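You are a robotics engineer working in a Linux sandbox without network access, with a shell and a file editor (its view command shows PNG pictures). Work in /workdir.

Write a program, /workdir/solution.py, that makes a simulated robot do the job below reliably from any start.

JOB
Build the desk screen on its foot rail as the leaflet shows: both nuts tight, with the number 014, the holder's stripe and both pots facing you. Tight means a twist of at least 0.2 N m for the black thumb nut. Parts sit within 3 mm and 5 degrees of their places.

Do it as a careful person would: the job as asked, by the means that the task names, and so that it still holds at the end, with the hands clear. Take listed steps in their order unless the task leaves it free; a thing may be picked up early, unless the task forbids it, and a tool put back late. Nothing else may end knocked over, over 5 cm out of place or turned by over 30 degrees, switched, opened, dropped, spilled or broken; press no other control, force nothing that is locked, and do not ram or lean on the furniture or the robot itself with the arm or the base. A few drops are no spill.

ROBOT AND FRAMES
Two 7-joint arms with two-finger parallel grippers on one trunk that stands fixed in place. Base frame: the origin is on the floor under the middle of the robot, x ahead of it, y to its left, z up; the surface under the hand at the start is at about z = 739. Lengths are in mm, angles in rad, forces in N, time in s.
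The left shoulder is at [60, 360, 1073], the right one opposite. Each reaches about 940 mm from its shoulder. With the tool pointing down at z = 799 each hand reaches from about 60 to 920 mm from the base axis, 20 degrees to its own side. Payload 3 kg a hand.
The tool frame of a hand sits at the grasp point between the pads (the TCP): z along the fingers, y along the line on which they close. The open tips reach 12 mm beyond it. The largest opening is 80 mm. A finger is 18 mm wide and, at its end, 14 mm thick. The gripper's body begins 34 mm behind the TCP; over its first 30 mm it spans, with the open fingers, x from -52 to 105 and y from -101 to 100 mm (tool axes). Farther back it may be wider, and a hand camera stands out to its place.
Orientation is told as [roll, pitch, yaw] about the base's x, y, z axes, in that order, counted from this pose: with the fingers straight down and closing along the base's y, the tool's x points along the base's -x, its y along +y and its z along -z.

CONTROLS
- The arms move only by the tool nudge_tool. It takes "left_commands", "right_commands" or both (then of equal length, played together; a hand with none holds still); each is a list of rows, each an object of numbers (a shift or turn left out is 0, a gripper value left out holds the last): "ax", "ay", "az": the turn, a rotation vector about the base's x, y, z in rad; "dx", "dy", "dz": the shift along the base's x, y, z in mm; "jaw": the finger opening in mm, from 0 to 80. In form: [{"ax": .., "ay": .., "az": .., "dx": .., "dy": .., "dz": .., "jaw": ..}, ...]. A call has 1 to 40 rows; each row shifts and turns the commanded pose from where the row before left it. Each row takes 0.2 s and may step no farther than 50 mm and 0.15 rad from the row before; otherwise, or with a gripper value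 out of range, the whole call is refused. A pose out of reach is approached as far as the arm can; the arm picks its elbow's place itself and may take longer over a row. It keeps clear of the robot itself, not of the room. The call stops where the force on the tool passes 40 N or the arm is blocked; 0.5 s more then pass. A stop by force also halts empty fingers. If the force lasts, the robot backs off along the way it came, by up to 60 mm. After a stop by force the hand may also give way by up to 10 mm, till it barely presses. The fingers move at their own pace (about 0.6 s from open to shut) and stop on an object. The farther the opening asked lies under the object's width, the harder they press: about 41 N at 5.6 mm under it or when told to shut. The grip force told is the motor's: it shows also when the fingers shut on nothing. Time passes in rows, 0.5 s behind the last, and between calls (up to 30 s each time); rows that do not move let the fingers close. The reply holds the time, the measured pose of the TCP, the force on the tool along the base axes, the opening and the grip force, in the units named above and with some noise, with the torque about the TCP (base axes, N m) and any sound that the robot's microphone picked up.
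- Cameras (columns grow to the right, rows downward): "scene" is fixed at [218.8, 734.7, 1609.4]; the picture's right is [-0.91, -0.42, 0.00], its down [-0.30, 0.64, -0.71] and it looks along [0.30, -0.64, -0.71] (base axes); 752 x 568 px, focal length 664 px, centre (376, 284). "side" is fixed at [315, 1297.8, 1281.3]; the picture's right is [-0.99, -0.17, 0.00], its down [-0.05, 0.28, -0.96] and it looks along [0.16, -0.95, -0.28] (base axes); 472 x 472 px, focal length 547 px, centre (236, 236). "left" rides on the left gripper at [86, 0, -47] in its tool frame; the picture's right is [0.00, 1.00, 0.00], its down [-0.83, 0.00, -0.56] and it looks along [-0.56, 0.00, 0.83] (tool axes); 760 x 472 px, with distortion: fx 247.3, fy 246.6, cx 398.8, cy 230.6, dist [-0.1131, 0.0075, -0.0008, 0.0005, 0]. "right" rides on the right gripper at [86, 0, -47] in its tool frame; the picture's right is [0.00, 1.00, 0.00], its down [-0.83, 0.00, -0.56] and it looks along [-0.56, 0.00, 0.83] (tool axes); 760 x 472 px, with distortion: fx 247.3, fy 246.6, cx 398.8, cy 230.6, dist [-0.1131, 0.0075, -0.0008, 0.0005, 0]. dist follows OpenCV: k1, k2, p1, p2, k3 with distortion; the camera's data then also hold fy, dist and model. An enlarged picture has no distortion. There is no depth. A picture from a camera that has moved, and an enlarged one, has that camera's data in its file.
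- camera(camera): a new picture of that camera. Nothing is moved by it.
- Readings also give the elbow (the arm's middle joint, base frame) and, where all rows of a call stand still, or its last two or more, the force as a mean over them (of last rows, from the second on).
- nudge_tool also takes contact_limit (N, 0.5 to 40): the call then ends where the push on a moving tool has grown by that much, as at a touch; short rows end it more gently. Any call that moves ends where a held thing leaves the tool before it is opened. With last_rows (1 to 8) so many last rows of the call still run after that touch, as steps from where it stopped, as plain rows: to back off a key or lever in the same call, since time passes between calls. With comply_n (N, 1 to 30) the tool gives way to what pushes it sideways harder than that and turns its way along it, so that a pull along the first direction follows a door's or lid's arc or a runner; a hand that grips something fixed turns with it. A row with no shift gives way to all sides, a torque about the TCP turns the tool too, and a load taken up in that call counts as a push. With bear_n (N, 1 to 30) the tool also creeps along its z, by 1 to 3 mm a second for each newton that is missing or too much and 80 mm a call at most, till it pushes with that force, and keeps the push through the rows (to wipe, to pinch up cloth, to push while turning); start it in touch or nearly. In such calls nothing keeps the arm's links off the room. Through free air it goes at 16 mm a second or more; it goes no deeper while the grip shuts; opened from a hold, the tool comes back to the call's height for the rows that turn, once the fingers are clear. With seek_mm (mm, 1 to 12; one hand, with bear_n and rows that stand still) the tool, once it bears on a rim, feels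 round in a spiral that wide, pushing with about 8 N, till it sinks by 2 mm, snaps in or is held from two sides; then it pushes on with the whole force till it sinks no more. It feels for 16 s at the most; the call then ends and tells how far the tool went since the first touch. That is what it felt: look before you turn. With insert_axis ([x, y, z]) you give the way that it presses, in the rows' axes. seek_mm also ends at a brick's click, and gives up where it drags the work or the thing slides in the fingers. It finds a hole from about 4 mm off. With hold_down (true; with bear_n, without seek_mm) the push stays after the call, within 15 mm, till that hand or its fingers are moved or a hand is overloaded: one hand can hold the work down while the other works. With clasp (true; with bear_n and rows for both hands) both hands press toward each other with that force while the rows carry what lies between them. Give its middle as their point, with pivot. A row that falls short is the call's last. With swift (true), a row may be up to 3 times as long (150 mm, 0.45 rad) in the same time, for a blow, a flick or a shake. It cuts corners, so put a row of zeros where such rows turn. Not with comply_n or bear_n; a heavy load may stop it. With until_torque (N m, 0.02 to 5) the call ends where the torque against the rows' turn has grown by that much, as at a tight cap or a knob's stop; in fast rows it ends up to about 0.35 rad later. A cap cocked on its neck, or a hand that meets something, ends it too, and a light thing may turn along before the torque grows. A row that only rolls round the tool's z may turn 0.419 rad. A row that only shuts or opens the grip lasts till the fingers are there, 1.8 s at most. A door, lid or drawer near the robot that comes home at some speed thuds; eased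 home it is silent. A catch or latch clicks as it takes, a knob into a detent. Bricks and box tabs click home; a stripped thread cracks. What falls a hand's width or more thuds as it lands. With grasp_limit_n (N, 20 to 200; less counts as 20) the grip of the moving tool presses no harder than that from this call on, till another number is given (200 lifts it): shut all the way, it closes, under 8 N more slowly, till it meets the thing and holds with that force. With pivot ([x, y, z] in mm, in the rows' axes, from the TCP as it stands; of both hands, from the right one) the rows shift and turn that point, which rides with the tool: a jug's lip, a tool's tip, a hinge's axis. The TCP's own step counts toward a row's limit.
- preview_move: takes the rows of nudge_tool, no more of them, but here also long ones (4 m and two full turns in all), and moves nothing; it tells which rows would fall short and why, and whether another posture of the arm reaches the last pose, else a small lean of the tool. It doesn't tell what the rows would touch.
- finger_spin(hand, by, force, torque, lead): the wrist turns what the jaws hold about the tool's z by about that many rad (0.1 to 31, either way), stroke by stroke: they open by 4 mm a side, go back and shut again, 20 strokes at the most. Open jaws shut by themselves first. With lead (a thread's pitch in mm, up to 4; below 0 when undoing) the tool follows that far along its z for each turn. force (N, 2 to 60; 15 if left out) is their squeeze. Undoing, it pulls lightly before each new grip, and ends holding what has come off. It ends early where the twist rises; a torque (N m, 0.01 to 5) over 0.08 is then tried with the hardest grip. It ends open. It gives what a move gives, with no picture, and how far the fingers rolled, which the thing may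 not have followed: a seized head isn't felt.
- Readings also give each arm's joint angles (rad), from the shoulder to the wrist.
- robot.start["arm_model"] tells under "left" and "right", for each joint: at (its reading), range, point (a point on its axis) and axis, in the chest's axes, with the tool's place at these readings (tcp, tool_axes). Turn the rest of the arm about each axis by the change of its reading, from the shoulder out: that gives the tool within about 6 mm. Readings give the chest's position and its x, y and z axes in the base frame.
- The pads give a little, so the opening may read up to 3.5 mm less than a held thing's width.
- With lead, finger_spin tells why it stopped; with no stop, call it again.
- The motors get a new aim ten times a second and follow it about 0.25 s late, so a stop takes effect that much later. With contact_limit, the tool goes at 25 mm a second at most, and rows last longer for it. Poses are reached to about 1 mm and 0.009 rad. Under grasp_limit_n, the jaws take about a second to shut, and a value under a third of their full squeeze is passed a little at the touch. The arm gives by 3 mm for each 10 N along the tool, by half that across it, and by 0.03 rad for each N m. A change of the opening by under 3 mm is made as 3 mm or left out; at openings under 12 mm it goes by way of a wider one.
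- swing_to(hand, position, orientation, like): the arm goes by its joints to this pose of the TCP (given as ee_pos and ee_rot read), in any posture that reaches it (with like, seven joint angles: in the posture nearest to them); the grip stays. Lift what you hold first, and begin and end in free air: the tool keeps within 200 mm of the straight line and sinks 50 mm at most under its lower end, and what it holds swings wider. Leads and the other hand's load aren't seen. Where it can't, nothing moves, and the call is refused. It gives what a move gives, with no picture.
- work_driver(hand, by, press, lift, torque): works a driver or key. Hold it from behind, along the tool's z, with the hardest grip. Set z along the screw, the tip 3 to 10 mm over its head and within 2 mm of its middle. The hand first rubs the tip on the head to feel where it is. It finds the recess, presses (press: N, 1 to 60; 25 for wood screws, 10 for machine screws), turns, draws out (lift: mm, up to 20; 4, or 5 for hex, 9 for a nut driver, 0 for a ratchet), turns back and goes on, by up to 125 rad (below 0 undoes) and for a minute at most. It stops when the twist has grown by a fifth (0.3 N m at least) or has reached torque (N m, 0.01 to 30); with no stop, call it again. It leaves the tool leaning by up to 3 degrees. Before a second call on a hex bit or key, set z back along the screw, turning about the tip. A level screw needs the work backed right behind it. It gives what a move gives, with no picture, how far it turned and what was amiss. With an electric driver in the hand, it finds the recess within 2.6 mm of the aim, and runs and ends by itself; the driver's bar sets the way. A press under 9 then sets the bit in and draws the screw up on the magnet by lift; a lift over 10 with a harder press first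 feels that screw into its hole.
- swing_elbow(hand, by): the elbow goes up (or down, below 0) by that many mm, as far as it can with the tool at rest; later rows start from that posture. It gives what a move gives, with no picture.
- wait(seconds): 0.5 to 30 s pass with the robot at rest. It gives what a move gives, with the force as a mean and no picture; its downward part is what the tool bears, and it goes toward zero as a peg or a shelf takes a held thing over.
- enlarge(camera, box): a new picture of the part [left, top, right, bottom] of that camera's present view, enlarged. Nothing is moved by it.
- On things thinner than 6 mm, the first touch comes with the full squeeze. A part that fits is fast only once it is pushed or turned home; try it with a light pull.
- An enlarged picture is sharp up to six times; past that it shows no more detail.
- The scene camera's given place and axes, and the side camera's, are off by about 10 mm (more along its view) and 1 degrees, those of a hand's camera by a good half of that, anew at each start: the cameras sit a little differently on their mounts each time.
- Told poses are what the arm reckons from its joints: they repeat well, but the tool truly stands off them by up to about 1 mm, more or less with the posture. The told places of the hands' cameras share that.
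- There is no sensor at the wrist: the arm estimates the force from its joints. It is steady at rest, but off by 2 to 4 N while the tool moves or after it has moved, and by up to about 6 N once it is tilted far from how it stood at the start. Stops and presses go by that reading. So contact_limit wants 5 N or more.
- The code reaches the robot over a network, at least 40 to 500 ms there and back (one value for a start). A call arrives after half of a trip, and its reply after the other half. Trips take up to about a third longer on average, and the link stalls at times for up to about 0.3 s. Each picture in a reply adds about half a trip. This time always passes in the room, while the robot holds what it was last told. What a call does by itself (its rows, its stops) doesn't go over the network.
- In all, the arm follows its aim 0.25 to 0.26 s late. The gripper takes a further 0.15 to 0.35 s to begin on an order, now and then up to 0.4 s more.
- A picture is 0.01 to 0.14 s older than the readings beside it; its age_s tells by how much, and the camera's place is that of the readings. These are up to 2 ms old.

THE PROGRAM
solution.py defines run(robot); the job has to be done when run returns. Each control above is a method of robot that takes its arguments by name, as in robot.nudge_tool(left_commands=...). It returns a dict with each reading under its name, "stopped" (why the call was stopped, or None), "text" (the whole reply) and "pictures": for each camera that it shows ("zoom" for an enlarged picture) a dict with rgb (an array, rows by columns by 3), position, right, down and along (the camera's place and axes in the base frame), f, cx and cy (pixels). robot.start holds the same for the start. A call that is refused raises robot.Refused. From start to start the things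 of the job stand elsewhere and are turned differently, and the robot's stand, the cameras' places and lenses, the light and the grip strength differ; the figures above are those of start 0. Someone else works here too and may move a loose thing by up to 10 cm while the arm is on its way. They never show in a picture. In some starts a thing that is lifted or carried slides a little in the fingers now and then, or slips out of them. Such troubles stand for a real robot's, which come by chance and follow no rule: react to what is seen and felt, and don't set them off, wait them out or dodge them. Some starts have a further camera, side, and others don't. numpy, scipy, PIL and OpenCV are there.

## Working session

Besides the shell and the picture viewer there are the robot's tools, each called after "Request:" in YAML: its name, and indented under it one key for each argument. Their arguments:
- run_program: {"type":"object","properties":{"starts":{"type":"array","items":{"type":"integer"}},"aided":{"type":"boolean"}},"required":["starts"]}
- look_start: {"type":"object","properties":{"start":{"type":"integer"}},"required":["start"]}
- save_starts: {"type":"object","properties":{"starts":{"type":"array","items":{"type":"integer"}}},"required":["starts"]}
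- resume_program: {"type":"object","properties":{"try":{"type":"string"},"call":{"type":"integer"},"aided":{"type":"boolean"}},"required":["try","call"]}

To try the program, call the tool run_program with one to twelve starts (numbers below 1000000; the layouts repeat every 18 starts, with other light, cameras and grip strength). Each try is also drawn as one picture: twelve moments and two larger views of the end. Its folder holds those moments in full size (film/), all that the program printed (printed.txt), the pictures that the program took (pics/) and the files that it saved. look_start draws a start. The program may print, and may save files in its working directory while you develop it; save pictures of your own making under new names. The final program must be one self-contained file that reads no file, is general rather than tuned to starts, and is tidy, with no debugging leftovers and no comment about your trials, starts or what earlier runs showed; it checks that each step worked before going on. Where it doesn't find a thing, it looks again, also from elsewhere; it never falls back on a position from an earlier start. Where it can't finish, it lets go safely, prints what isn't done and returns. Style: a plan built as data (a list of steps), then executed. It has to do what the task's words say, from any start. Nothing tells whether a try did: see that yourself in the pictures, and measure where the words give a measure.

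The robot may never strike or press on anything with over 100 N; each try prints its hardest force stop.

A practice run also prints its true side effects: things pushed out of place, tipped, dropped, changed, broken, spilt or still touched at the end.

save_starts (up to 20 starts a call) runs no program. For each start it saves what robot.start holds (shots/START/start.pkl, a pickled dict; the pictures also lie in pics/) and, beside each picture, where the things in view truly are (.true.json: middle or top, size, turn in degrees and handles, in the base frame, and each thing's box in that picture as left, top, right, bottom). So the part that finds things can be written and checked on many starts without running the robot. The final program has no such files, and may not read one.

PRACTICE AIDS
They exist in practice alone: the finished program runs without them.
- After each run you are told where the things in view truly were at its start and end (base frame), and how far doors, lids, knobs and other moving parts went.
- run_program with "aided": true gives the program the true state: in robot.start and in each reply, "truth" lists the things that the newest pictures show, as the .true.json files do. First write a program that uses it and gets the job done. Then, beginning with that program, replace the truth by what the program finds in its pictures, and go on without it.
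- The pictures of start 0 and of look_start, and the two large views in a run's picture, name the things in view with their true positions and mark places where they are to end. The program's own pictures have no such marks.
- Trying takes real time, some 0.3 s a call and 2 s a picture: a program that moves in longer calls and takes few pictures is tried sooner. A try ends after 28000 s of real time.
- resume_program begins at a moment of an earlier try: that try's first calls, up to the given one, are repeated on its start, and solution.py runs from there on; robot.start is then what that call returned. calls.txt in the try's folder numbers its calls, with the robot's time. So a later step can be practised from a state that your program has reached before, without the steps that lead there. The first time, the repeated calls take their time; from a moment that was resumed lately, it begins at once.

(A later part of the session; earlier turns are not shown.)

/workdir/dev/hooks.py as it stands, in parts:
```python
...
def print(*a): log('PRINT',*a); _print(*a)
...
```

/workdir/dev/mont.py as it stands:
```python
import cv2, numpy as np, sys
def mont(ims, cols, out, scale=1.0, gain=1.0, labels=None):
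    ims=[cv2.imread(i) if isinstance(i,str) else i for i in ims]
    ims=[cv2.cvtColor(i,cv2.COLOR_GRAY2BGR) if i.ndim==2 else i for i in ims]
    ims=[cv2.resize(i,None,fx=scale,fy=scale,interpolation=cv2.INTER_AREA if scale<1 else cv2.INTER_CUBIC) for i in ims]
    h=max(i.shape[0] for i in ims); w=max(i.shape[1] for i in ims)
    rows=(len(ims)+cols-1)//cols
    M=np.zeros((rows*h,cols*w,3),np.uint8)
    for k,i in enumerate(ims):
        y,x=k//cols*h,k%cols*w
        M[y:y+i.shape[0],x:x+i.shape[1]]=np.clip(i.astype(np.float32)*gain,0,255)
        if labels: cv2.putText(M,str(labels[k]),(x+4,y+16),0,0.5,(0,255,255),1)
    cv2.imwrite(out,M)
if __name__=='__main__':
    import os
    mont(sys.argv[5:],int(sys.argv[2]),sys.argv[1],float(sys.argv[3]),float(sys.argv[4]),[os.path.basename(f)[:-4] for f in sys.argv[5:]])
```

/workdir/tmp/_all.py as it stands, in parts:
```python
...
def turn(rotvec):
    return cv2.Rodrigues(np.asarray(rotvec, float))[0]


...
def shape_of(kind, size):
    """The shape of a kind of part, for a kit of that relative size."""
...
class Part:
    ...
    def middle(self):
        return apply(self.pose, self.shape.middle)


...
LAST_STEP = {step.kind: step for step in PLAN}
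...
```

View /workdir/tmp/v.jpg

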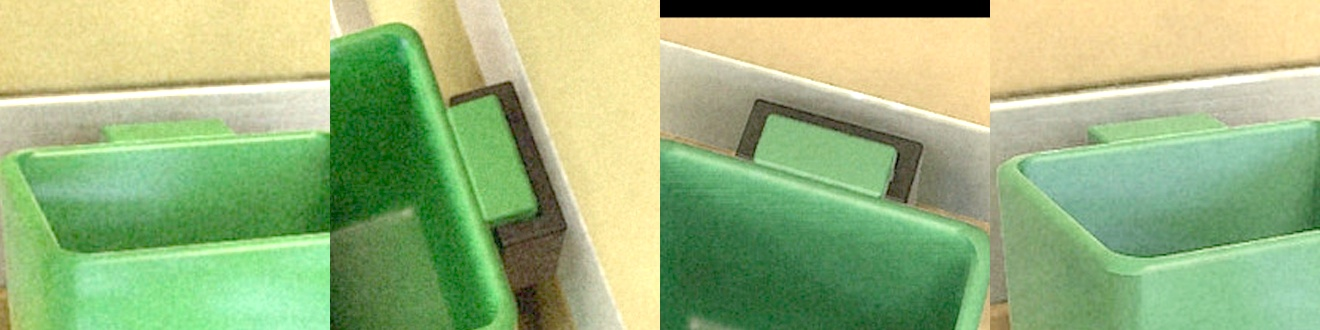

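```bash
cd /workdir/dev; python3 - <<'P'
from lib import *
n=0
for run in sorted(glob.glob('/workdir/runs/0*_start*')):
    fs=sorted(glob.glob(run+'/o*_studycup.pkl'))
    if not fs: continue
    d=pickle.load(open(fs[-1],'rb')); tr={t['name']:t for v in d['views'] for t in v.get('truth') or []}
    c,r=tr.get('green pen cup'),tr.get('pocket rail')
    if not c or c['centre'][2]<820: continue
    s=d['after']['size']; out=''
    if r:
        nominal=lambda k:np.array(LAST_STEP[k].place)*s+shape_of(k,s).hull.middle[0]
        e=turn(np.radians(r['yaw'])*Z).T@(np.array(c['centre'])-r['centre'])-(nominal('cup')-nominal('pocket rail')); out='%s |%.1f|'%(e.round(1),np.linalg.norm(e))
    n+=1
    if n<=20: print(run[14:],c['centre'],'tilt',c['tilt'],out)
print(n)
P
```

```text
027_start18 [508.0, -210.0, 844.0] tilt 4 [-1.4  0.9 -1. ] |2.0|
027_start20 [603.0, -60.0, 830.0] tilt 4 [ 0.4  1.5 -1.7] |2.3|
027_start26 [648.0, -35.0, 845.0] tilt 4 [ 0.5  1.9 -1.9] |2.8|
028_start25 [563.0, -84.0, 837.0] tilt 4 [-1.1  1.2 -2. ] |2.6|
028_start28 [626.0, -58.0, 841.0] tilt 4 [ 0.1  1.8 -2.2] |2.8|
028_start29 [654.0, -137.0, 840.0] tilt 4 [ 0.7  1.2 -1.5] |2.0|
028_start31 [533.0, 21.0, 843.0] tilt 4 [ 1.   2.8 -2. ] |3.6|
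028_start33 [575.0, -14.0, 841.0] tilt 4 [ 1.1  1.9 -2.7] |3.4|
028_start34 [678.0, 11.0, 830.0] tilt 4 [ 0.3  2.9 -1.7] |3.3|
028_start35 [600.0, -113.0, 834.0] tilt 5 [ 0.1  1.3 -2.2] |2.5|
029_start42 [516.0, -92.0, 838.0] tilt 4 [-0.2  0.6 -2. ] |2.1|
029_start45 [612.0, 81.0, 844.0] tilt 4 [ 0.5  2.2 -1.9] |3.0|
030_start36 [509.0, -211.0, 843.0] tilt 4 [ 0.6  2.2 -2.1] |3.1|
030_start37 [608.0, -94.0, 842.0] tilt 4 [-0.6  0.9 -2.3] |2.5|
030_start38 [603.0, -59.0, 830.0] tilt 4 [ 0.3  1.5 -1.7] |2.3|
030_start39 [658.0, 45.0, 841.0] tilt 4 [ 0.6  2.  -1.6] |2.7|
030_start41 [559.0, 38.0, 846.0] tilt 4 [-0.   1.4 -2. ] |2.4|
030_start46 [626.0, -59.0, 841.0] tilt 4 [ 0.   1.8 -2.2] |2.8|
030_start47 [654.0, -137.0, 840.0] tilt 4 [ 0.4  1.3 -1.4] |1.9|
030_start48 [631.0, -65.0, 840.0] tilt 4 [-1.2  0.9 -1.5] |2.1|
31
```

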